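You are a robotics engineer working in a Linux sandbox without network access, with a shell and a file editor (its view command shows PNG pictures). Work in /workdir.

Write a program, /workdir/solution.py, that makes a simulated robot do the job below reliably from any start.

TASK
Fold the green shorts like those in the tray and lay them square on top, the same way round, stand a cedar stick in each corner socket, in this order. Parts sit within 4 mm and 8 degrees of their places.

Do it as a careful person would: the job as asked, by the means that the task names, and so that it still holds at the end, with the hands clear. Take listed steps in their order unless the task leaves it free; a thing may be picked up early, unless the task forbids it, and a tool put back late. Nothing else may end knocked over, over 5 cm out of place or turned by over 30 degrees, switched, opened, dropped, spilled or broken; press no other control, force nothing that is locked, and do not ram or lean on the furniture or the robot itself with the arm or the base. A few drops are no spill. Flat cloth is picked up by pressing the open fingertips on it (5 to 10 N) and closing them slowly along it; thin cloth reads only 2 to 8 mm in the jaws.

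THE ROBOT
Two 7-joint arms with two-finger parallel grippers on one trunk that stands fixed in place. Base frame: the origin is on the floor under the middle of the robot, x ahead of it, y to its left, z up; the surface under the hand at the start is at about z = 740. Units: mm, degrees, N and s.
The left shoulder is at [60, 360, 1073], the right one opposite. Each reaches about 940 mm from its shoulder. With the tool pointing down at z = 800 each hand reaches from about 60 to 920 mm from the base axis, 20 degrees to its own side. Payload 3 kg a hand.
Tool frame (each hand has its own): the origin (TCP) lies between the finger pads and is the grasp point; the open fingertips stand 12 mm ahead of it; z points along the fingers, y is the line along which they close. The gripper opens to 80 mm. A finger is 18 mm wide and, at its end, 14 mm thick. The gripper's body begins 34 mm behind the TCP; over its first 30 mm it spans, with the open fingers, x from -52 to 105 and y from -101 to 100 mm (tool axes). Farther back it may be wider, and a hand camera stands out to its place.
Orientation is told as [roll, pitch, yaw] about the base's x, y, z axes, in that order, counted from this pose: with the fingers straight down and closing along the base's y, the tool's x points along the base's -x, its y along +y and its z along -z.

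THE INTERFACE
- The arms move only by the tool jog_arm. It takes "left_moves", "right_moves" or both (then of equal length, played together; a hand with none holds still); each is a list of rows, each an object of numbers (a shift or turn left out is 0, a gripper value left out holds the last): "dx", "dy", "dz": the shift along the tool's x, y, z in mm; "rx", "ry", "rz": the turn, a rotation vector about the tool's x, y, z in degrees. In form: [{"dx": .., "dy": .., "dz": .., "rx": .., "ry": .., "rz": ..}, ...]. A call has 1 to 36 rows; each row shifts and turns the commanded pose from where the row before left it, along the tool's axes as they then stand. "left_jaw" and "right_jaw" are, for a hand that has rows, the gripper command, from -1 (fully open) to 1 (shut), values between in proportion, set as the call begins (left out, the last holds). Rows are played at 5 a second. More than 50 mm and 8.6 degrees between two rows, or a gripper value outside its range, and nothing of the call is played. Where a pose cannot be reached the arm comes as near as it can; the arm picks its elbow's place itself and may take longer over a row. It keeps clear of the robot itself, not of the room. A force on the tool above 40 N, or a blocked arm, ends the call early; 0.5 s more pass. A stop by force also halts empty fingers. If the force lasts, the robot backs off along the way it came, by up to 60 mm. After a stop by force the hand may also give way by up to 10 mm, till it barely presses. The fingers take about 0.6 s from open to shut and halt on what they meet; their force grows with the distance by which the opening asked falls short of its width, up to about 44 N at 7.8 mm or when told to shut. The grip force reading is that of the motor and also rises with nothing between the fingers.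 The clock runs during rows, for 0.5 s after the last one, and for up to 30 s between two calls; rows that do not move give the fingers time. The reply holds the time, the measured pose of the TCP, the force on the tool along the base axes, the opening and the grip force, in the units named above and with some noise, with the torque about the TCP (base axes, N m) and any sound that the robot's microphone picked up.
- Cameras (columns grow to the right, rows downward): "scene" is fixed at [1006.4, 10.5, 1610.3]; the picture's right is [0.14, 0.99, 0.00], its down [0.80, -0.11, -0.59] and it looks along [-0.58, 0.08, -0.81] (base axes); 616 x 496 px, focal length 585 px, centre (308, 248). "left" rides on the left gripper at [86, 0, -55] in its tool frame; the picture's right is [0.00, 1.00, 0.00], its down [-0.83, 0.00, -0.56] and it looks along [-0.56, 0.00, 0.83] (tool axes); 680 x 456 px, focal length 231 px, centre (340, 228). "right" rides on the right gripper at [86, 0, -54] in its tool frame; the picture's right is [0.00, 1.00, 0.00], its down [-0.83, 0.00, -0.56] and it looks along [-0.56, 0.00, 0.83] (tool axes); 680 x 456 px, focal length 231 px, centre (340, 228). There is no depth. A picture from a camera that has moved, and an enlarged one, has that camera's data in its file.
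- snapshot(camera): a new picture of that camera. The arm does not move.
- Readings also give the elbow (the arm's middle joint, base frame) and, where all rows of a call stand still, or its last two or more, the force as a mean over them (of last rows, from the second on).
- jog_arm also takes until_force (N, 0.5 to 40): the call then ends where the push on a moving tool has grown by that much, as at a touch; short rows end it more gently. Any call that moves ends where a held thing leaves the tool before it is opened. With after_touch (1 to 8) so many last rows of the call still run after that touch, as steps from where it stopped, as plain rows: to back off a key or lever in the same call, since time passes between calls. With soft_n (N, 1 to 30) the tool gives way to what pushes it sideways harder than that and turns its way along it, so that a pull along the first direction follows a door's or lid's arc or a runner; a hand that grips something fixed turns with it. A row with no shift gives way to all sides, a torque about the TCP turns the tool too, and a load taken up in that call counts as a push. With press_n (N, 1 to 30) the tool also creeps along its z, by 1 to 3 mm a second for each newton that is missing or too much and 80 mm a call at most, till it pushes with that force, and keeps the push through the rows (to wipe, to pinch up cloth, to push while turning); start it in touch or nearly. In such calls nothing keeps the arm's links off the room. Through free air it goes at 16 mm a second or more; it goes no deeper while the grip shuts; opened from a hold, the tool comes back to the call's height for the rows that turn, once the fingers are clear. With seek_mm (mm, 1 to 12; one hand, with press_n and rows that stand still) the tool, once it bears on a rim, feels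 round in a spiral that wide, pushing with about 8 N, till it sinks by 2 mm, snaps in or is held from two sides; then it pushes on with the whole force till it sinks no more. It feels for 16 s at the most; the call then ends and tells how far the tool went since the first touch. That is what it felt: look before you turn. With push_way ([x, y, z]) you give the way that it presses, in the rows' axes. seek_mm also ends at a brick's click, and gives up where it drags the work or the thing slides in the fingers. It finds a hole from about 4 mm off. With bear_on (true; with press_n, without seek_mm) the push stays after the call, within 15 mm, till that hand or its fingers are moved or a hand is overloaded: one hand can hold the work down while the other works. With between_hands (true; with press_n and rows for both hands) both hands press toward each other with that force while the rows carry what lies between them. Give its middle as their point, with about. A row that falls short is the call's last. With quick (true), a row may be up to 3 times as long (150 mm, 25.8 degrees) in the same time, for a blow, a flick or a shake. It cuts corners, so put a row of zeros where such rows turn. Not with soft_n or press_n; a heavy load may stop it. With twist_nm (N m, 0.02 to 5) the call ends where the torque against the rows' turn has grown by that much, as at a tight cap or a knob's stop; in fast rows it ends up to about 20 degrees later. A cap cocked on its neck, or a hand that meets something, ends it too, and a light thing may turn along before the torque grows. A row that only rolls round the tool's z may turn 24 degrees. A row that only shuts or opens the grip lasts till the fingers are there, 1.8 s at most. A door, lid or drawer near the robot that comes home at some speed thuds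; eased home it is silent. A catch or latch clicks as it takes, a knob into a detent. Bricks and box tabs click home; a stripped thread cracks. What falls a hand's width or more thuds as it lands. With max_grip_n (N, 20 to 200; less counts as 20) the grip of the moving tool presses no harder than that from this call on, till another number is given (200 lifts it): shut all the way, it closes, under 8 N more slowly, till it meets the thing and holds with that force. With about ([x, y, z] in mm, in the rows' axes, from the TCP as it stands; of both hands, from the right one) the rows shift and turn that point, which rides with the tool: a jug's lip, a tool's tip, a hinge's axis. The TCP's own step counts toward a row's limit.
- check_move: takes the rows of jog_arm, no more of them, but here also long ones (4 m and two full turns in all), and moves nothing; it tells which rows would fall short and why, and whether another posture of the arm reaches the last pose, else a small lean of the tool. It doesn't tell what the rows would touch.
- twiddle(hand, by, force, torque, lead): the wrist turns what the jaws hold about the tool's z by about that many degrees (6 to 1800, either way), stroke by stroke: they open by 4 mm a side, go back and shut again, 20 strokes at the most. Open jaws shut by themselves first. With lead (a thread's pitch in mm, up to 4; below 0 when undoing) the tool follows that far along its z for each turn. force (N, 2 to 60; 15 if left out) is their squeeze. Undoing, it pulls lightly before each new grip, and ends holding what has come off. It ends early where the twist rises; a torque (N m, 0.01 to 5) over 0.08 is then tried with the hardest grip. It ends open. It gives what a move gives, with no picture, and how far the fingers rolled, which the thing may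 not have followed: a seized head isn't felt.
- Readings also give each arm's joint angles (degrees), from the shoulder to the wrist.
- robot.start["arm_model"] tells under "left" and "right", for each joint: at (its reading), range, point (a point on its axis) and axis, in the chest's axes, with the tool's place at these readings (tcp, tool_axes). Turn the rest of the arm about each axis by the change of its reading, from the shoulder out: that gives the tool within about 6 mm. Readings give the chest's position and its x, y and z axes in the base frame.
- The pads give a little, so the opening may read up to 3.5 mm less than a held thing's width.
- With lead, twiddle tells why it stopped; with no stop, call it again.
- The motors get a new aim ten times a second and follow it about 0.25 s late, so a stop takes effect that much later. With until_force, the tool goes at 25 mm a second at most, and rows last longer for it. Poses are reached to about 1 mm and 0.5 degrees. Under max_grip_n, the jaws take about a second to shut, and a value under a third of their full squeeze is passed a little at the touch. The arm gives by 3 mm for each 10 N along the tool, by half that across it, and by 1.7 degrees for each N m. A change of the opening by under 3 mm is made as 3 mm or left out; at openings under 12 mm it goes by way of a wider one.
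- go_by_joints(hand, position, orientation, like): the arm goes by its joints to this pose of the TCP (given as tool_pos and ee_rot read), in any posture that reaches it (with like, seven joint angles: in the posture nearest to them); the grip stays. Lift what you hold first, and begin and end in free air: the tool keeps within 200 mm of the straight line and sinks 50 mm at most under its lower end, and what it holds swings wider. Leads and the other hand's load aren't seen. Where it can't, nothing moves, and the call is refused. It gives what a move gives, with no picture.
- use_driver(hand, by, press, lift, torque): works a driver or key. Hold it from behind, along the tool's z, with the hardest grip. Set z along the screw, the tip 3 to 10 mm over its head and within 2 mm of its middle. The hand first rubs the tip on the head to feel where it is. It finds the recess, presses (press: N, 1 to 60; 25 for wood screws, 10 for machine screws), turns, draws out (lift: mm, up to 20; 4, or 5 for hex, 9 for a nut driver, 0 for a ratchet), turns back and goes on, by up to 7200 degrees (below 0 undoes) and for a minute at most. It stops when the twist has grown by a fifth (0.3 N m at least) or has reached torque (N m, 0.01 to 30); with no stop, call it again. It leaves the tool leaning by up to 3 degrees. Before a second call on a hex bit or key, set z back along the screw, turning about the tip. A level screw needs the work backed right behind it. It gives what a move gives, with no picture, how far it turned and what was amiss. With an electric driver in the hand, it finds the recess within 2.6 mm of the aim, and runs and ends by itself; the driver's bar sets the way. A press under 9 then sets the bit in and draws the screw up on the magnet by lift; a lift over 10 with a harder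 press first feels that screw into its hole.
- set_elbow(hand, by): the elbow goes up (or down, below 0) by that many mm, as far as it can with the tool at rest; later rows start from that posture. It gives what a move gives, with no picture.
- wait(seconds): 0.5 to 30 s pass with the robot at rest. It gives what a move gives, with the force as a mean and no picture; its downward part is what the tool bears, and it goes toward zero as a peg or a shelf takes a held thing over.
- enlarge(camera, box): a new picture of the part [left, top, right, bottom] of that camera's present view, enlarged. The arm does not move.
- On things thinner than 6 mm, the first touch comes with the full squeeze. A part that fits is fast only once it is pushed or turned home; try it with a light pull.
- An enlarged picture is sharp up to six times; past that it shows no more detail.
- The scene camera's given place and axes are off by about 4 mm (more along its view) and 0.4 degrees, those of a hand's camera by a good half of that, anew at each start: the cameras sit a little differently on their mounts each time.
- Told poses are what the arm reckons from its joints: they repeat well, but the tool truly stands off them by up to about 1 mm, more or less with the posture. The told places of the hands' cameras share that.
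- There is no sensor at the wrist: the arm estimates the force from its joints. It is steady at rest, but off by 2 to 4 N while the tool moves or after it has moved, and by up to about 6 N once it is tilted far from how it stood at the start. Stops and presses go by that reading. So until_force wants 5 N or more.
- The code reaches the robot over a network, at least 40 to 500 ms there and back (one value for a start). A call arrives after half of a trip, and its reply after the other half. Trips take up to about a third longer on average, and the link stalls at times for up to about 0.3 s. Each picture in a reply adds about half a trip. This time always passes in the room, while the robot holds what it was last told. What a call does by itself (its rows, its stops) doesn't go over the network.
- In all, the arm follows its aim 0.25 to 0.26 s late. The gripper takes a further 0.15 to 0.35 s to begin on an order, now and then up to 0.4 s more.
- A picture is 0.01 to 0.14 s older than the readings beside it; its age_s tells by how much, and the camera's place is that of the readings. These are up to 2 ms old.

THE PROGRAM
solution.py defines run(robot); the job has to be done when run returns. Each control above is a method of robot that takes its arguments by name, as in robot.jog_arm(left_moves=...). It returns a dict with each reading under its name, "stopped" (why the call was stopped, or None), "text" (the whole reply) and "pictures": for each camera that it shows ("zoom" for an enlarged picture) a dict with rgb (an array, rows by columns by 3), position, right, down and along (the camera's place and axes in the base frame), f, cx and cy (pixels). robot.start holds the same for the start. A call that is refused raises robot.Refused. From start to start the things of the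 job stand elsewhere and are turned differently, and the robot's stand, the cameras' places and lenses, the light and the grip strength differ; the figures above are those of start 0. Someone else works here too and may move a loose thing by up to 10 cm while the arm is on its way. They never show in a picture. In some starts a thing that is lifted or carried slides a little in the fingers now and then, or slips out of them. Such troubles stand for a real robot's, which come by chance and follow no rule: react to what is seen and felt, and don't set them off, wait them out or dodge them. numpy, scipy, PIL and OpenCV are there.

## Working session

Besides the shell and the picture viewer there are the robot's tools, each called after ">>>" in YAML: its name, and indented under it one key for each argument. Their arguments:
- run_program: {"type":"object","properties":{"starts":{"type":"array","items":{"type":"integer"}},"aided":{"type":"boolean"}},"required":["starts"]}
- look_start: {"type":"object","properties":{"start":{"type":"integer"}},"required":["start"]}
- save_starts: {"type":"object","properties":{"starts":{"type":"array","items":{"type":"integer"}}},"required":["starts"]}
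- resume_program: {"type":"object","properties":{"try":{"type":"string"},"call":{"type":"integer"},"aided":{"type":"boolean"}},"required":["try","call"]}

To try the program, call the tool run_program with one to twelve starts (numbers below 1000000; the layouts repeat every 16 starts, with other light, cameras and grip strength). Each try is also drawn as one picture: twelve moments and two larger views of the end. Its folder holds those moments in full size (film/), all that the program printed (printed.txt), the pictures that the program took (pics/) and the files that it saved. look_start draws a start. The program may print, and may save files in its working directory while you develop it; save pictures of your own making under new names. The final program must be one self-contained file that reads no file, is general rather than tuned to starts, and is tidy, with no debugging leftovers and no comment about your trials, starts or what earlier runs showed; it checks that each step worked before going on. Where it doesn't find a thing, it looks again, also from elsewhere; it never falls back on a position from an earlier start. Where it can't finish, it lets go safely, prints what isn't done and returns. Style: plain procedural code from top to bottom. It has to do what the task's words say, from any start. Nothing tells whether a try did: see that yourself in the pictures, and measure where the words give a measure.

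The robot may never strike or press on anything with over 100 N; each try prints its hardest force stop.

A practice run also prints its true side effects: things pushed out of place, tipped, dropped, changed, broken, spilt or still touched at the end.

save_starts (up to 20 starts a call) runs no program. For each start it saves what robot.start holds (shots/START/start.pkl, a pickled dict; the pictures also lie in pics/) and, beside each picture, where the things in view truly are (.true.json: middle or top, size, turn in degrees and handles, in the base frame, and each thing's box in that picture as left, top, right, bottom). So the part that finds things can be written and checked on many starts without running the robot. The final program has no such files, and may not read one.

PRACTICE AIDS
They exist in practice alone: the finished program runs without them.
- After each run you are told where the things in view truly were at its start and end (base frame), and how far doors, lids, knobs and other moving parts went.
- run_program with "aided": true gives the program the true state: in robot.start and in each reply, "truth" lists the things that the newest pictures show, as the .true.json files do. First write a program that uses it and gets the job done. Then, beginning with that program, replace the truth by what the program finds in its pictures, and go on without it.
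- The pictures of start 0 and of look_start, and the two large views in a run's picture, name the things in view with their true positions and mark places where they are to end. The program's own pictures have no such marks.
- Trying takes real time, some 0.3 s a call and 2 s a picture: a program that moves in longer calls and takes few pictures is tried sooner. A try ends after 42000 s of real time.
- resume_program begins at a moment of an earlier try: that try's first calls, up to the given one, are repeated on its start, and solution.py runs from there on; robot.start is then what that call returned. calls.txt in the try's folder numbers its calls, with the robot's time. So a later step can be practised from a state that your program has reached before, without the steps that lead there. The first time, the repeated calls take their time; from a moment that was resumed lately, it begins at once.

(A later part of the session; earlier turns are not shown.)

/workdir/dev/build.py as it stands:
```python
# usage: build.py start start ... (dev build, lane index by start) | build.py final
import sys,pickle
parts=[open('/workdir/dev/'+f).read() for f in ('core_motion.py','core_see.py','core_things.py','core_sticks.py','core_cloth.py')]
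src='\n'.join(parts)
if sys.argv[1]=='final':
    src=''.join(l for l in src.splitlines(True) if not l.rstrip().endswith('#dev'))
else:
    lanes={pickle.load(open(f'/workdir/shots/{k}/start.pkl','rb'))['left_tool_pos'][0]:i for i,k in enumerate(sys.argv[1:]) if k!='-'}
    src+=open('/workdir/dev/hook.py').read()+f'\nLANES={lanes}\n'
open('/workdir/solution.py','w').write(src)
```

```bash
cd /workdir; ls; wc -l dev/core_*.py dev/hook.py dev/build.py; cat dev/core_motion.py
```

```text
dev
pics
runs
shots
solution.py
start0
tmp
  312 dev/core_cloth.py
  255 dev/core_motion.py
   61 dev/core_see.py
  245 dev/core_sticks.py
  128 dev/core_things.py
   55 dev/hook.py
   10 dev/build.py
 1066 total
import numpy as np
import cv2
from scipy import ndimage
from scipy.optimize import least_squares, minimize
from scipy.spatial.transform import Rotation

HANDS = ('left', 'right')
SIDE = {'left': 1.0, 'right': -1.0}
SHOULDER = {'left': np.array([60.0, 360.0, 1073.0]), 'right': np.array([60.0, -360.0, 1073.0])}
TOOL_DOWN = np.diag([-1.0, 1.0, -1.0])
CAMERA_AT = np.array([85.5, 0.0, -54.5])
CAMERA_AXES = np.array([[0.0, 1.0, 0.0], [-0.8269, 0.0, -0.5624], [-0.5624, 0.0, 0.8269]]).T
COLOUR_BLUR = 2.5
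CELL = 2.0
TABLE = 740.0
EASY_REACH = (285.0, 695.0)

RIM = TABLE + 36
PILE_TOP = TABLE + 38
TRAY_HALF = np.array([200.0, 175.0])
WALL = 6.0
SOCKETS = np.array([[178.5, 153.5], [178.5, -153.5], [-178.5, 153.5], [-178.5, -153.5]])
SOCKET_HALF = np.array([15.5, 15.5])
STICK = np.array([28.0, 28.0, 62.0])
SEATED_TOP = TABLE + 67
STICK_HOLD = 51.0

WORK_PLACE = np.array([650.0, -235.0, 0.0])
CLOTH_LINE = 285.0
FOLD_DEPTH = 265.0
LOOKOUTS = np.array([[530.0, -110.0], [480.0, 120.0], [600.0, -380.0]])
REST = {'left': np.array([600.0, 520.0, 1000.0, 0, 0, 0]), 'right': np.array([610.0, -320.0, 1000.0, 60, 0, 0])}

state = {}


# ---------------------------------------------------------------- motion
# A pose is (x, y, z, yaw, lean_x, lean_y): the tool points down, is turned by
# yaw, and its fingers are then leant toward (lean_x, lean_y), all in degrees.

def need(condition, trouble):
    if not condition:
        raise RuntimeError(trouble)


def unit(degrees):
    return np.array([np.cos(np.radians(degrees)), np.sin(np.radians(degrees))])


def heading(vector):
    return np.degrees(np.arctan2(vector[1], vector[0]))


def wrap(angle, period=360.0):
    return (angle + period / 2) % period - period / 2


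def pose(xy, z, yaw, lean=(0.0, 0.0)):
    return np.array([xy[0], xy[1], z, yaw, lean[0], lean[1]], float)


def tilted(point, yaw, tilt):
    """A pose leant about the jaws' closing line, so that the hand's camera rises."""
    return pose(point, point[2], yaw, -tilt * unit(yaw))


def raised(p, dz):
    return p + [0, 0, dz, 0, 0, 0]


def tool_axes(p):
    lean = Rotation.from_rotvec([p[5], -p[4], 0.0], degrees=True)
    return (lean * Rotation.from_euler('z', p[3], degrees=True)).as_matrix() @ TOOL_DOWN


def pose_of(hand):
    reply = state['reply']
    turn = Rotation.from_euler('xyz', reply[hand + '_ee_rot'], degrees=True)
    fingers = turn.apply([0.0, 0.0, -1.0])
    lean = np.degrees(np.arccos(np.clip(-fingers[2], -1, 1))) * unit(heading(fingers))
    upright = Rotation.from_rotvec([-lean[1], lean[0], 0.0], degrees=True) * turn
    yaw = heading(upright.apply([1.0, 0.0, 0.0]))
    last = state['yaw'][hand]
    return np.array([*reply[hand + '_tool_pos'], last + wrap(yaw - last), *lean])


def opening(hand):
    return state['reply'][hand + '_grip_width']


def jaw(width):
    return float(np.clip(1 - width / 40.0, -1, 1))


def jog(**arguments):
    state['reply'] = state['robot'].jog_arm(**arguments)
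    return state['reply']


def step_between(a, b):
    axes = tool_axes(a)
    return axes.T @ (b[:3] - a[:3]), Rotation.from_matrix(axes.T @ tool_axes(b)).as_rotvec(degrees=True)


def move(ways, step=48.0, ease=2, rest=0, **options):
    """Takes each hand in `ways` through its poses, leg by leg together. True unless a stop ended it."""
    ways = {hand: np.array([pose_of(hand), *poses]) for hand, poses in ways.items()}
    cost = 1e-6
    for way in ways.values():
        legs = np.diff(way, axis=0)
        turn = np.hypot(legs[:, 3], np.linalg.norm(legs[:, 4:], axis=1))
        cost = np.maximum(cost, np.maximum(np.linalg.norm(legs[:, :3], axis=1) / step, turn / 8.0))
    marks = np.r_[0.0, np.cumsum(cost)]
    count = int(np.ceil(marks[-1]))
    while True:
        speed = np.convolve(np.ones(count), np.ones(ease))
        along = np.r_[0.0, np.cumsum(speed) / speed.sum(), np.ones(rest)] * marks[-1]
        paths = {hand: np.column_stack([np.interp(along, marks, column) for column in way.T]) for hand, way in ways.items()}
        steps = {hand: [step_between(a, b) for a, b in zip(path, path[1:])] for hand, path in paths.items()}
        if all(np.linalg.norm(turn) < 8.5 for rows in steps.values() for _, turn in rows):
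            break
        count += 1
    for first in range(0, len(along) - 1, 36):
        moves = {hand + '_moves': [dict(zip(('dx', 'dy', 'dz', 'rx', 'ry', 'rz'), map(float, [*shift, *turn])))
                                   for shift, turn in rows[first:first + 36]] for hand, rows in steps.items()}
        reply = jog(**moves, **options)
        for hand, path in paths.items():
            state['yaw'][hand] = path[min(first + 36, len(path) - 1), 3]
        if reply['stopped']:
            return False
    return True


def move_both(*pairs, **options):
    return move({hand: [pair[hand] for pair in pairs] for hand in HANDS}, **options)


def grip(widths, rows=1, **options):
    for hand, width in widths.items():
        options[hand + '_moves'] = [{'dz': 0.0}] * rows
        options[hand + '_jaw'] = jaw(width)
    return jog(**options)


def stretch(hand, p):
    """How far the wrist is from the shoulder in this pose."""
    fingers = tool_axes(p)[:, 2]
    out = p[:3] - 207 * fingers - SHOULDER[hand]
    return np.hypot(out @ fingers, np.linalg.norm(np.cross(out, fingers)) - 88)


def bearing(hand, xy):
    return heading(np.asarray(xy[:2]) - SHOULDER[hand][:2])


def strain(hand, p):
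    """By how much the pose lies outside the arm's easy reach or the wrist's range."""
    turn = SIDE[hand] * (bearing(hand, p) - p[3])
    return max(stretch(hand, p) - EASY_REACH[1], EASY_REACH[0] - stretch(hand, p), 3 * (turn - 190), -3 * (105 + turn), 0.0)


def reaching(hand, p, most=45.0, way=None):
    """The pose, leant along `way` (else the line from the shoulder) as little as brings it within easy reach."""
    way = unit(bearing(hand, p)) if way is None else way
    angles = sorted(np.arange(-most, most + 1, 2.0), key=abs)
    leant = [p + [0, 0, 0, 0, *(angle * way)] for angle in angles]
    return min(leant, key=lambda q: max(stretch(hand, q) - EASY_REACH[1], EASY_REACH[0] - stretch(hand, q), 0.0))


def arrived(hand, p):
    shift, turn = step_between(pose_of(hand), p)
    return np.linalg.norm(shift) < 12 and np.linalg.norm(turn) < 6


def travel(ways, **options):
    """Takes empty hands through free air. An arm caught in a poor posture goes the rest by its joints."""
    move(ways, ease=3, **options)
    for hand, poses in ways.items():
        goal, joints = poses[-1], state['reply'][hand + '_joint angles']
        if arrived(hand, goal) and max(abs(joints[0]), abs(joints[2])) < 105:
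            continue
        like = [-SIDE[hand] * bearing(hand, goal), 15.0, 0.0, 120.0, 0.0, 50.0, SIDE[hand] * (goal[3] - bearing(hand, goal))]
        orientation = Rotation.from_matrix(tool_axes(goal) @ TOOL_DOWN).as_euler('xyz', degrees=True)
        try:
            state['reply'] = state['robot'].go_by_joints(hand=hand, position=goal[:3].tolist(), orientation=orientation.tolist(),
                                                         like=[float(angle) for angle in like])
            state['yaw'][hand] = goal[3]
        except state['robot'].Refused:
            continue
    return all(arrived(hand, poses[-1]) for hand, poses in ways.items())


def clear_of_things(hand):
    p = pose_of(hand)
    return reaching(hand, raised(p, max(0, TABLE + 140 - p[2])), 30)


def to_rest(hand):
    return {hand: [clear_of_things(hand), REST[hand]]}


def viewpoint(hand, xy, height, yaw=None):
    """A pose from which the hand's camera looks down at the place, as steeply as the arm's reach allows."""
    way = unit(bearing(hand, xy))
    yaw = heading(way) if yaw is None else yaw
    for slant in range(0, 62, 2):
        p = pose(xy - height * np.tan(np.radians(slant)) * way, TABLE + height, yaw, slant * way - 22 * unit(yaw))
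        p[:3] -= tool_axes(p) @ CAMERA_AT
        if stretch(hand, p) < EASY_REACH[1]:
            break
    return p


def look_from_above(hand, xy, height, yaw=None, meanwhile=None):
    travel({hand: [clear_of_things(hand), viewpoint(hand, np.asarray(xy), height, yaw)], **(meanwhile or {})})


# ---------------------------------------------------------------- pictures

def project(picture, points):
    offset = np.asarray(points, float) - picture['position']
    depth = offset @ picture['along']
    return np.stack([picture['cx'] + picture['f'] * (offset @ picture['right']) / depth,
                     picture['cy'] + picture['f'] * (offset @ picture['down']) / depth], axis=-1)


def rays(picture, pixels):
    pixels = np.asarray(pixels, float)
    return (picture['along'] + (pixels[..., :1] - picture['cx']) / picture['f'] * picture['right']
            + (pixels[..., 1:] - picture['cy']) / picture['f'] * picture['down'])


def on_level(picture, pixels, z):
    ray = rays(picture, pixels)
    return picture['position'] + ray * (z - picture['position'][2]) / ray[..., 2:]


def view(hand, xy, height, meanwhile=None):
    look_from_above(hand, xy, height, meanwhile=meanwhile)
    return state['robot'].snapshot(camera=hand)['pictures'][hand]


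def close_up(hand, point, radius):
    """An enlarged picture that shows `radius` mm above and below the point."""
    p = pose_of(hand)
    axes = tool_axes(p)
    x, y, depth = (axes @ CAMERA_AXES).T @ (np.asarray(point, float) - p[:3] - axes @ CAMERA_AT)
    wide = state['robot'].start['pictures'][hand]
    height, width = wide['rgb'].shape[:2]
    half = np.clip(wide['f'] * radius / depth, height / 12, height / 2 - 1)
    column = np.clip(wide['cx'] + wide['f'] * x / depth, half, width - half)
    row = np.clip(wide['cy'] + wide['f'] * y / depth, half, height - half)
    box = [int(column - half), int(row - half), int(column + half), int(row + half)]
    return state['robot'].enlarge(camera=hand, box=box)['pictures']['zoom']
```

```bash
cd /workdir; cat dev/core_see.py dev/core_things.py
```

```text
def overhead(picture, z, centre, radius, cell=CELL):
    """The picture redrawn as a map of level z: its colours, where it has any, and each cell's x and y."""
    span = np.arange(-radius, radius + cell / 2, cell)
    places = np.stack(np.meshgrid(centre[0] + span, centre[1] + span, indexing='ij'), axis=-1)
    points = np.dstack([places, np.full(places.shape[:2], z)])
    pixels = project(picture, points).astype(np.float32)
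    height, width = picture['rgb'].shape[:2]
    seen = ((points - picture['position']) @ picture['along'] > 1) & (pixels > 1).all(-1) & (pixels < [width - 2, height - 2]).all(-1)
    colours = cv2.remap(cv2.GaussianBlur(picture['rgb'], (0, 0), 1.0), pixels - 0.5, None, cv2.INTER_LINEAR)
    return colours * seen[..., None], seen, places


def tints(colours):
    """How far green stands above red, and above blue, as logarithms."""
    level = np.log(colours.astype(np.float32) + 4)
    return level[..., 1] - level[..., 0], level[..., 1] - level[..., 2]


def green(colours):
    over_red, over_blue = tints(colours)
    return (over_red > 0.06) & (over_blue > 0.16)


def largest(mask):
    labels, count = ndimage.label(ndimage.binary_opening(mask, np.ones((3, 3))))
    if count == 0:
        return labels > 0
    return ndimage.binary_fill_holes(labels == 1 + np.argmax(np.bincount(labels.ravel())[1:]))


def cloth_in(picture, centre, radius=600.0, z=TABLE + 8):
    """The places that the green shorts cover."""
    colours, seen, places = overhead(picture, z, centre, radius)
    return places[largest(green(colours) & seen)]


def area_of(points):
    return len(points) * CELL ** 2


def tip_of(points, way):
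    """The outline's farthest tip along `way`, and the direction from it into the cloth."""
    along = points @ way
    tip = points[along > along.max() - 4].mean(axis=0)
    tip = tip + way * (along.max() - tip @ way)
    inward = points[np.linalg.norm(points - tip, axis=1) < 55].mean(axis=0) - tip
    return tip, inward / np.linalg.norm(inward)


def band_between(picture, left, right, z=TABLE + 8):
    """Whether the waistband's seam runs along the cloth's near edge between these two corners."""
    width = np.linalg.norm(left - right)
    across = (left - right) / width
    places = right + np.arange(10, width - 10, 2.0)[:, None, None] * across + np.arange(-50.0, 130.0)[:, None] * [across[1], -across[0]]
    pixels = project(picture, np.dstack([places, np.full(places.shape[:2], z)])).astype(np.float32)
    colours = cv2.remap(picture['rgb'], pixels - 0.5, None, cv2.INTER_CUBIC)
    edge = ndimage.median_filter(np.argmax(green(cv2.GaussianBlur(colours, (0, 0), 1.5)), axis=1), 9)
    inward = np.minimum(edge[:, None] + np.arange(70), colours.shape[1] - 1)
    light = ndimage.gaussian_filter(np.take_along_axis(np.log(colours.mean(axis=-1) + 4), inward, 1), (4, 1))
    groove = np.minimum(light[:, 24:41], light[:, 34:51]) - light[:, 29:46]
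    return np.percentile(groove.max(axis=1), 35) > 0.045

# ---------------------------------------------------------------- finding the tray, the sticks and the table
# The tray's place is (x, y, yaw). A stick is (middle, axes), with its length along the third axis.

def turned(points, degrees):
    c, s = unit(degrees)
    return np.asarray(points, float) @ [[c, s], [-s, c]]


def in_tray(tray, points):
    return tray[:2] + turned(points, tray[2])


def fit_rims(picture, holes, guess, leeway, swing):
    """The place near `guess` where light rims best surround these dark holes (middle, half size), and how well."""
    sides = [(np.asarray(middle) + half * (way + share * way[::-1]), way) for middle, half in holes
             for way in unit(np.arange(0, 360, 90)).T.round() for share in np.linspace(-0.8, 0.8, 6 + int(max(half) / 12))]
    edges, outward = np.array(sides).transpose(1, 0, 2)
    radius, cell = np.abs(edges).max() * 1.4 + leeway + 5, 0.5
    colours, _, places = overhead(picture, RIM, guess, radius, cell)
    light = np.log(colours.mean(axis=-1) + 4)

    def contrast(shifts, yaw, gap):
        marks = guess[:2] + shifts[:, None, None] + turned([edges + gap * outward, edges - gap * outward], yaw)
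        values = ndimage.map_coordinates(light, np.moveaxis(marks - places[0, 0], -1, 0) / cell, order=1)
        return np.tanh((values[:, 0] - values[:, 1]) / 0.35).mean(axis=-1)

    span = np.linspace(-leeway, leeway, 29)
    shifts = np.stack(np.meshgrid(span, span), axis=-1).reshape(-1, 2)
    yaws = guess[2] + np.arange(-swing, swing + 0.5)
    scores = np.array([contrast(shifts, yaw, 2.5) for yaw in yaws])
    row, column = np.unravel_index(np.argmax(scores), scores.shape)
    coarse = np.array([*shifts[column], yaws[row]])
    best = minimize(lambda v: -contrast(v[None, :2], v[2], 1.2)[0], coarse, method='Nelder-Mead',
                    options={'initial_simplex': coarse + np.vstack([np.zeros(3), np.diag([1.0, 1.0, 0.4])])}).x
    return best + [*guess[:2], 0], scores.max()


def tray_in(picture, guess):
    holes = [((0, 0), TRAY_HALF - WALL)] + [(socket, SOCKET_HALF) for socket in SOCKETS]
    tray, score = fit_rims(picture, holes, guess, 40, 20)
    return tray if score > 0.35 else None


def pile_in(picture, centre, radius):
    """The places that the top pair in the tray covers."""
    colours, seen, places = overhead(picture, PILE_TOP, centre, radius)
    over_red, over_blue = tints(colours)
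    return places[largest((over_red > 0.03) & (over_blue < -0.07) & seen)]


def cedar_patches(picture):
    """The pixels of each patch of cedar in the picture."""
    colours = cv2.GaussianBlur(picture['rgb'], (0, 0), 1.0)
    over_red, over_blue = tints(colours)
    mask = (over_red < -0.34) & (over_blue + over_red < 0.08) & (colours[..., 0] > 30)
    labels, count = ndimage.label(ndimage.binary_opening(mask, np.ones((3, 3))))
    return [np.argwhere(labels == label)[:, ::-1] + 0.5 for label in range(1, count + 1)]


def sticks_in(picture):
    """Roughly where sticks are on the table, as far as this picture shows them."""
    places = []
    for patch in cedar_patches(picture):
        place = on_level(picture, patch.mean(axis=0), TABLE + STICK[2] / 2)
        distance = (place - picture['position']) @ picture['along']
        if distance > 0 and len(patch) * (distance / picture['f']) ** 2 > 250 and (np.abs(place[:2] - [580, 0]) < [420, 680]).all():
            places.append(place[:2])
    return places


def fit_stick(picture, patch, stick, hinges, leeway):
    """Moves the stick (by about `leeway` in height) and turns it about these axes till its outline is the patch's."""
    ways = unit(np.arange(0, 360, 10))
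    outline = (patch @ ways).max(axis=0)
    corners = (np.indices((2, 2, 2)).reshape(3, -1).T - 0.5) * STICK
    scale = (stick[0] - picture['position']) @ picture['along'] / picture['f']

    def moved(v):
        return stick[0] + v[1:4], Rotation.from_rotvec(v[4:] @ hinges, degrees=True).as_matrix() @ stick[1]

    def misfit(v):
        middle, axes = moved(v)
        gaps = (project(picture, middle + corners @ axes.T) @ ways).max(axis=0) - outline - COLOUR_BLUR - v[0]
        return np.r_[gaps * scale, 2 * v[0], 2 * v[3] / leeway]

    best = least_squares(misfit, np.zeros(4 + len(hinges)), loss='soft_l1', f_scale=1.5)
    return moved(best.x), np.sqrt(np.mean(best.fun ** 2))


def patch_at(picture, point):
    """The patch of cedar nearest to the point in the picture, or None."""
    least = 200 * (picture['f'] / np.linalg.norm(point - picture['position'])) ** 2
    patches = [patch for patch in cedar_patches(picture) if len(patch) > least]
    return min(patches, key=lambda patch: np.linalg.norm(patch.mean(axis=0) - project(picture, point)), default=None)


def stick_at(picture, xy):
    """The stick nearest to the place, standing, lying or leaning, or None."""
    patch = patch_at(picture, np.array([*xy, TABLE + STICK[2] / 2]))
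    if patch is None:
        return None
    fits = [fit_stick(picture, patch, (on_level(picture, patch.mean(axis=0), TABLE + height / 2),
                                       Rotation.from_euler('yz', [tilt, yaw], degrees=True).as_matrix()), np.eye(3)[2:], 1)
            for tilt, height in ((0, STICK[2]), (90, STICK[0])) for yaw in range(0, 90 + tilt, 45)]
    stick, misfit = min(fits, key=lambda fit: fit[1])
    if misfit > 1.5:
        stick, misfit = min((fit_stick(picture, patch, start, np.eye(3), 60) for start, _ in fits), key=lambda fit: fit[1])
    return stick if misfit < 4 else None


def seated(picture, tray, socket):
    """Whether a stick stands right down in this socket, in a picture taken from over the tray's middle."""
    top = np.array([*in_tray(tray, socket), SEATED_TOP])
    patch = patch_at(picture, top)
    if patch is None:
        return False
    outward = turned(on_level(picture, patch, SEATED_TOP)[:, :2] - top[:2], -tray[2]) * np.sign(socket)
    return (np.abs(outward.max(axis=0) - 12) < 6).all()


def table_edge(picture, tray):
    """The x of the first long straight edge in front of the tray, or None."""
    colours, seen, places = overhead(picture, TABLE, tray[:2] + [-200, 250], 380)
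    light = np.log(colours + 4.0)
    steps = np.where(seen[4:] & seen[:-4], np.abs(light[4:] - light[:-4]).max(axis=-1), 0)
    edges = places[:-4, 0, 0][np.median(steps, axis=1) > 0.07]
    return max(edges[edges < tray[0] - TRAY_HALF[0] - 30], default=None)
```

```bash
cd /workdir; cat dev/core_sticks.py
```

```text
# ---------------------------------------------------------------- the tray

def find_tray(guess):
    """Looks at the tray from above. Gives its place and the picture."""
    for aside in ([0, 0], [-70, 60], [-40, -90]):
        look_from_above('right', guess[:2] + aside, 470)
        picture = close_up('right', [*guess[:2], RIM], 290)
        tray = tray_in(picture, guess)
        if tray is not None:
            log('tray', tray, [t['centre'] for t in true('storage tray')])  #dev
            return tray, picture
    raise RuntimeError('the tray is not to be seen')


def survey():
    """Finds the tray by the pile in it, and the table's near edge."""
    for lookout in LOOKOUTS:
        picture = view('right', lookout, 560, to_rest('left'))
        pile = pile_in(picture, lookout, 600)
        if len(pile) < 5000:
            continue
        tray = tray_in(picture, np.array([*(pile.min(axis=0) + pile.max(axis=0)) / 2, 0.0]))
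        edge = None if tray is None else table_edge(picture, tray)
        if edge is not None:
            log('edge', edge - tray[0])  #dev
            return find_tray(tray)[0], edge
    raise RuntimeError('the tray or the edge of the table is not to be seen')


def slide_tray(tray, goal, by_sticks):
    """Slides the tray with both hands, by its near wall or by the sticks in its near sockets."""
    def holds(place):
        if by_sticks:
            return {hand: pose(in_tray(place, socket), SEATED_TOP - 9, place[2]) for hand, socket in zip(HANDS, SOCKETS[2:])}
        return {hand: pose(in_tray(place, [WALL / 2 - TRAY_HALF[0], 20 + 95 * SIDE[hand]]), RIM - 2, place[2] - 90 * SIDE[hand])
                for hand in HANDS}

    first, last = holds(tray), holds(goal)
    for hand in HANDS if by_sticks else ():
        first[hand][4:] = last[hand][4:] = reaching(hand, last[hand], 16, unit(0))[4:]
    width, thickness = (48, STICK[0]) if by_sticks else (36, WALL)
    above = {hand: [clear_of_things(hand), raised(first[hand], 80)] for hand in HANDS}
    if travel(above, left_jaw=jaw(width), right_jaw=jaw(width)) and move_both(first, step=30, ease=3):
        grip(dict.fromkeys(HANDS, 0))
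        if all(abs(opening(hand) - thickness) < 4 for hand in HANDS):
            move_both(last, step=20, ease=3, rest=1)
        grip(dict.fromkeys(HANDS, width))
    move_both({hand: raised(pose_of(hand), 110) for hand in HANDS})
    travel(to_rest('left'))


def bring_tray(tray, goal, by_sticks=False):
    """Gets the tray to the goal. Gives its place and a picture of it there."""
    for _ in range(3):
        slide_tray(tray, goal, by_sticks)
        tray, picture = find_tray(np.array([*pose_of('right')[:2] + ([179, 154] if by_sticks else [197, 75]), goal[2]]))
        if np.linalg.norm(tray[:2] - goal[:2]) < 8 and abs(tray[2] - goal[2]) < 2:
            return tray, picture
    raise RuntimeError('the tray does not slide to its place')


# ---------------------------------------------------------------- the sticks
# The right hand holds a stick STICK_HOLD above its foot, tilted as its reach asks.

def holds_stick():
    return abs(opening('right') - STICK[0]) < 3.5


def look_at_stick(xy, others, yaw=None):
    """The stick near this place (or None), and where the other sticks are."""
    look_from_above('right', xy, 230, yaw)
    picture = close_up('right', [*xy, TABLE + 40], 120)
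    stick = stick_at(picture, xy)
    if stick is None:
        return None, others
    log('stick', stick[0], heading(stick[1][:, 0]), stick[1][2, 2], [(t['centre'], t['yaw']) for t in true('cedar stick') if np.linalg.norm(t['centre'] - stick[0]) < 40])  #dev
    others = [other for other in others if np.linalg.norm(other - xy) > 80] + sticks_in(picture)
    return stick, [other for other in others if np.linalg.norm(other - stick[0][:2]) > 22]


def stands_on_table(stick):
    return abs(stick[1][2, 2]) > 0.98 and stick[0][2] < TABLE + 45


def stick_grasps(stick, others, tilts):
    """Ways to take the stick by its upper end: the pose, its tilt, the tilt that holds the stick upright, and its risk."""
    middle, axes = stick
    for across in np.vstack([axes.T[:2], -axes.T[:2]]):
        yaw = wrap(heading(across) - 135) + 45
        up = max(axes[:, 2], -axes[:, 2], key=lambda end: end[2] + 0.3 * end[:2] @ unit(yaw))
        slope = heading([up[2], up[:2] @ unit(yaw)])
        point = np.maximum(middle + (STICK_HOLD - STICK[2] / 2) * up, [-np.inf, -np.inf, TABLE + 18])
        for tilt in tilts:
            low_parts = [(0, 34), (0, -34)] + [(62, y) for y in range(-100, 101, 25) if tilt > 20]
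            room = min((np.linalg.norm(point[:2] + turned(low_parts, yaw) - other, axis=1).min() for other in others), default=99)
            risk = 4 * max(34 - room, 0) + 300 * abs(across[2]) + 20 * max(abs(tilt - slope) - 53, 0) + 0.5 * tilt
            yield tilted(point, yaw, tilt), tilt, np.clip(tilt - slope, -38, 38), risk


def carrying_path(corners, yaws, tilts):
    """Poses from corner to corner. After the first leg the tool turns and tilts evenly from its first values to its last."""
    corners = np.array(corners)
    marks = np.r_[0.0, np.cumsum(np.linalg.norm(np.diff(corners, axis=0), axis=1) + 1e-3)]
    stops = np.union1d(marks[1:], np.linspace(marks[1], marks[-1], 14))
    return [tilted([np.interp(stop, marks, column) for column in corners.T], np.interp(stop, marks[[1, -1]], yaws),
                   np.interp(stop, marks[[1, -1]], tilts)) for stop in stops]


def carry_stick(stick, others, route, lift, tilts, yaws):
    """Takes the stick in the easiest way and carries it along the route, its foot `lift` over the table."""
    plans = []
    for grasp, tilt, upright, risk in stick_grasps(stick, others, tilts):
        corners = [grasp[:3]] + [[*xy, TABLE + STICK_HOLD + lift] for xy in [grasp[:2], *route]]
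        for yaw in yaws:
            path = carrying_path(corners, [grasp[3], yaw], [tilt, upright])
            effort = max(strain('right', p) for p in [grasp, *path]) + 0.04 * (abs(yaw - grasp[3]) + abs(grasp[3] - pose_of('right')[3]))
            plans.append((risk + effort, grasp, path))
    _, grasp, path = min(plans, key=lambda plan: plan[0])
    log('plan', _, grasp, path[-1])  #dev
    if travel({'right': [raised(grasp, 70)]}, right_jaw=jaw(52)) and move({'right': [grasp]}, step=30):
        grip({'right': 0}, max_grip_n=200)
        if holds_stick() and move({'right': path}, step=40, ease=3) and holds_stick():
            return True
    if holds_stick():
        move({'right': [raised(pose_of('right'), -lift)]}, step=10, until_force=8)
    release_stick()
    return False


def release_stick():
    grip({'right': 46})
    move({'right': [raised(pose_of('right'), 75)]}, step=30)


def free_way(corners, others, tray):
    points = np.vstack([np.linspace(a, b, 40) for a, b in zip(corners, corners[1:])])
    off_tray = (np.abs(turned(points - tray[:2], -tray[2])) > TRAY_HALF + 20).any(axis=1).all()
    return off_tray and all(np.linalg.norm(points - other, axis=1).min() > 40 for other in others)


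def park_stick(xy, sticks, tray, edge, row):
    """Stands the stick at the farthest free place of the row, keeping it just over the table where the way is free."""
    stick, others = look_at_stick(xy, sticks)
    if stick is None:
        return
    spot = max(row, key=lambda place: min([np.linalg.norm(place - other) for other in others] + [45]))
    start = stick[0][:2]
    routes = [[spot], [(edge + 60, start[1]), (edge + 60, spot[1]), spot]]
    routes = [route for route in routes if stands_on_table(stick) and free_way([start, *route], others, tray)]
    route, lift, yaws = (routes[0], 7, (-90, 90)) if routes else ([spot], 100, (90,))
    if carry_stick(stick, others, route, lift, (14, 26, 38), yaws):
        move({'right': [raised(pose_of('right'), 0.5 - lift)]}, step=20, ease=3)
        release_stick()


def in_row(xy, row):
    return np.linalg.norm(row - xy, axis=1).min() < 22


def clear_sticks_away(tray, edge, row):
    """Lines the sticks up beside the tray, out of the way of the tray and the cloth."""
    misses = 0
    for _ in range(12):
        sticks = sticks_in(view('right', LOOKOUTS[misses % len(LOOKOUTS)], 560))
        loose = [xy for xy in sticks if not in_row(xy, row)]
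        if loose:
            park_stick(min(loose, key=lambda xy: xy[1] + 0.7 * xy[0]), sticks, tray, edge, row)
        elif len(sticks) == len(SOCKETS) or misses == len(LOOKOUTS) - 1:
            return
        else:
            misses += 1
    raise RuntimeError('the sticks cannot be cleared away')


def aim_at_socket(tray, socket):
    """From a picture of the held stick beside the socket: the pose that has its foot upright on the socket's mouth."""
    p = pose_of('right')
    expected = p[:3] - [0, 0, STICK_HOLD - STICK[2] / 2]
    mouth = np.array([*in_tray(tray, socket), RIM])
    picture = close_up('right', (expected + mouth) / 2, 62)
    hole, score = fit_rims(picture, [((0, 0), SOCKET_HALF)], np.array([*mouth[:2], tray[2]]), 9, 0)
    patch = patch_at(picture, expected)
    if patch is None or score < 0.3:
        log('no socket', score)  #dev
        return None
    square = Rotation.from_euler('z', p[3], degrees=True).as_matrix()
    (middle, axes), _ = fit_stick(picture, patch, (expected, square), square.T[1:2], 2)
    pitch = heading([axes[2, 2], axes[:2, 2] @ unit(p[3])])
    log('aim', hole, score, middle - expected, pitch, _, [t['centre'] for t in true('storage tray')], expected, [t['centre'] for t in true('cedar stick') if np.linalg.norm(t['centre'] - middle) < 20])  #dev
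    aim = p + [0, 0, 0, 0, *(pitch * unit(p[3]) * (abs(pitch) > 2.5))]
    foot = tool_axes(aim) @ tool_axes(p).T @ (middle - axes[:, 2] * STICK[2] / 2 - p[:3])
    aim[:3] = [*hole[:2], RIM] - foot
    return aim


def socket_stick(xy, sticks, tray, socket):
    """Takes a stick from the row, low along the tray's end to the socket, and stands it in there."""
    stick, others = look_at_stick(xy, sticks, 90)
    if stick is None:
        return True
    if not stands_on_table(stick):
        return False
    end = np.sign(socket[0])
    route = [(tray[0] + 125 * end, stick[0][1]), in_tray(tray, [socket[0], SOCKETS[1, 1]]), in_tray(tray, socket * [1, 0.7])]
    if not carry_stick(stick, others, route, RIM - TABLE + 9, (14,), (180 + tray[2],)):
        return True
    beside = pose_of('right')
    for _ in range(3):
        aim = aim_at_socket(tray, socket)
        if aim is None or not holds_stick():
            break
        move({'right': [raised(aim, 9), raised(aim, 4)]}, step=15, ease=3, rest=1)
        move({'right': [raised(aim, -24)]}, step=4, ease=1, until_force=6)
        if pose_of('right')[2] > aim[2] - 15:
            grip({'right': 0}, rows=3, press_n=9, seek_mm=5, push_way=(tool_axes(aim).T @ [0, 0, -1]).tolist())
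            log(state['reply']['text'][-400:].replace('\n', ' | '))  #dev
        if pose_of('right')[2] < aim[2] - 12:
            release_stick()
            return True
        move({'right': [raised(aim, 9), beside]}, step=15, rest=1)
    move({'right': [raised(pose_of('right'), -45)]}, step=5, ease=1, until_force=6)
    release_stick()
    return True


def fill_sockets(tray, edge, row):
    """Stands a stick in each socket. Gives the tray's place, and how many sockets stay empty."""
    for attempts_left in range(12, -1, -1):
        tray, picture = find_tray(tray)
        empty = [socket for socket in SOCKETS if not seated(picture, tray, socket)]
        if not empty or not attempts_left:
            break
        filled = [in_tray(tray, socket) for socket in SOCKETS if seated(picture, tray, socket)]
        for lookout in [None, *LOOKOUTS]:
            sticks = sticks_in(picture if lookout is None else view('right', lookout, 560))
            free = [xy for xy in sticks if all(np.linalg.norm(xy - place) > 35 for place in filled)]
            if free:
                break
        else:
            break
        xy = max(free, key=lambda xy: 1000 * in_row(xy, row) + np.sign(empty[0][0]) * xy[0])
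        if not (in_row(xy, row) and socket_stick(xy, sticks, tray, empty[0])):
            park_stick(xy, sticks, tray, edge, row)
    return tray, len(empty)
```

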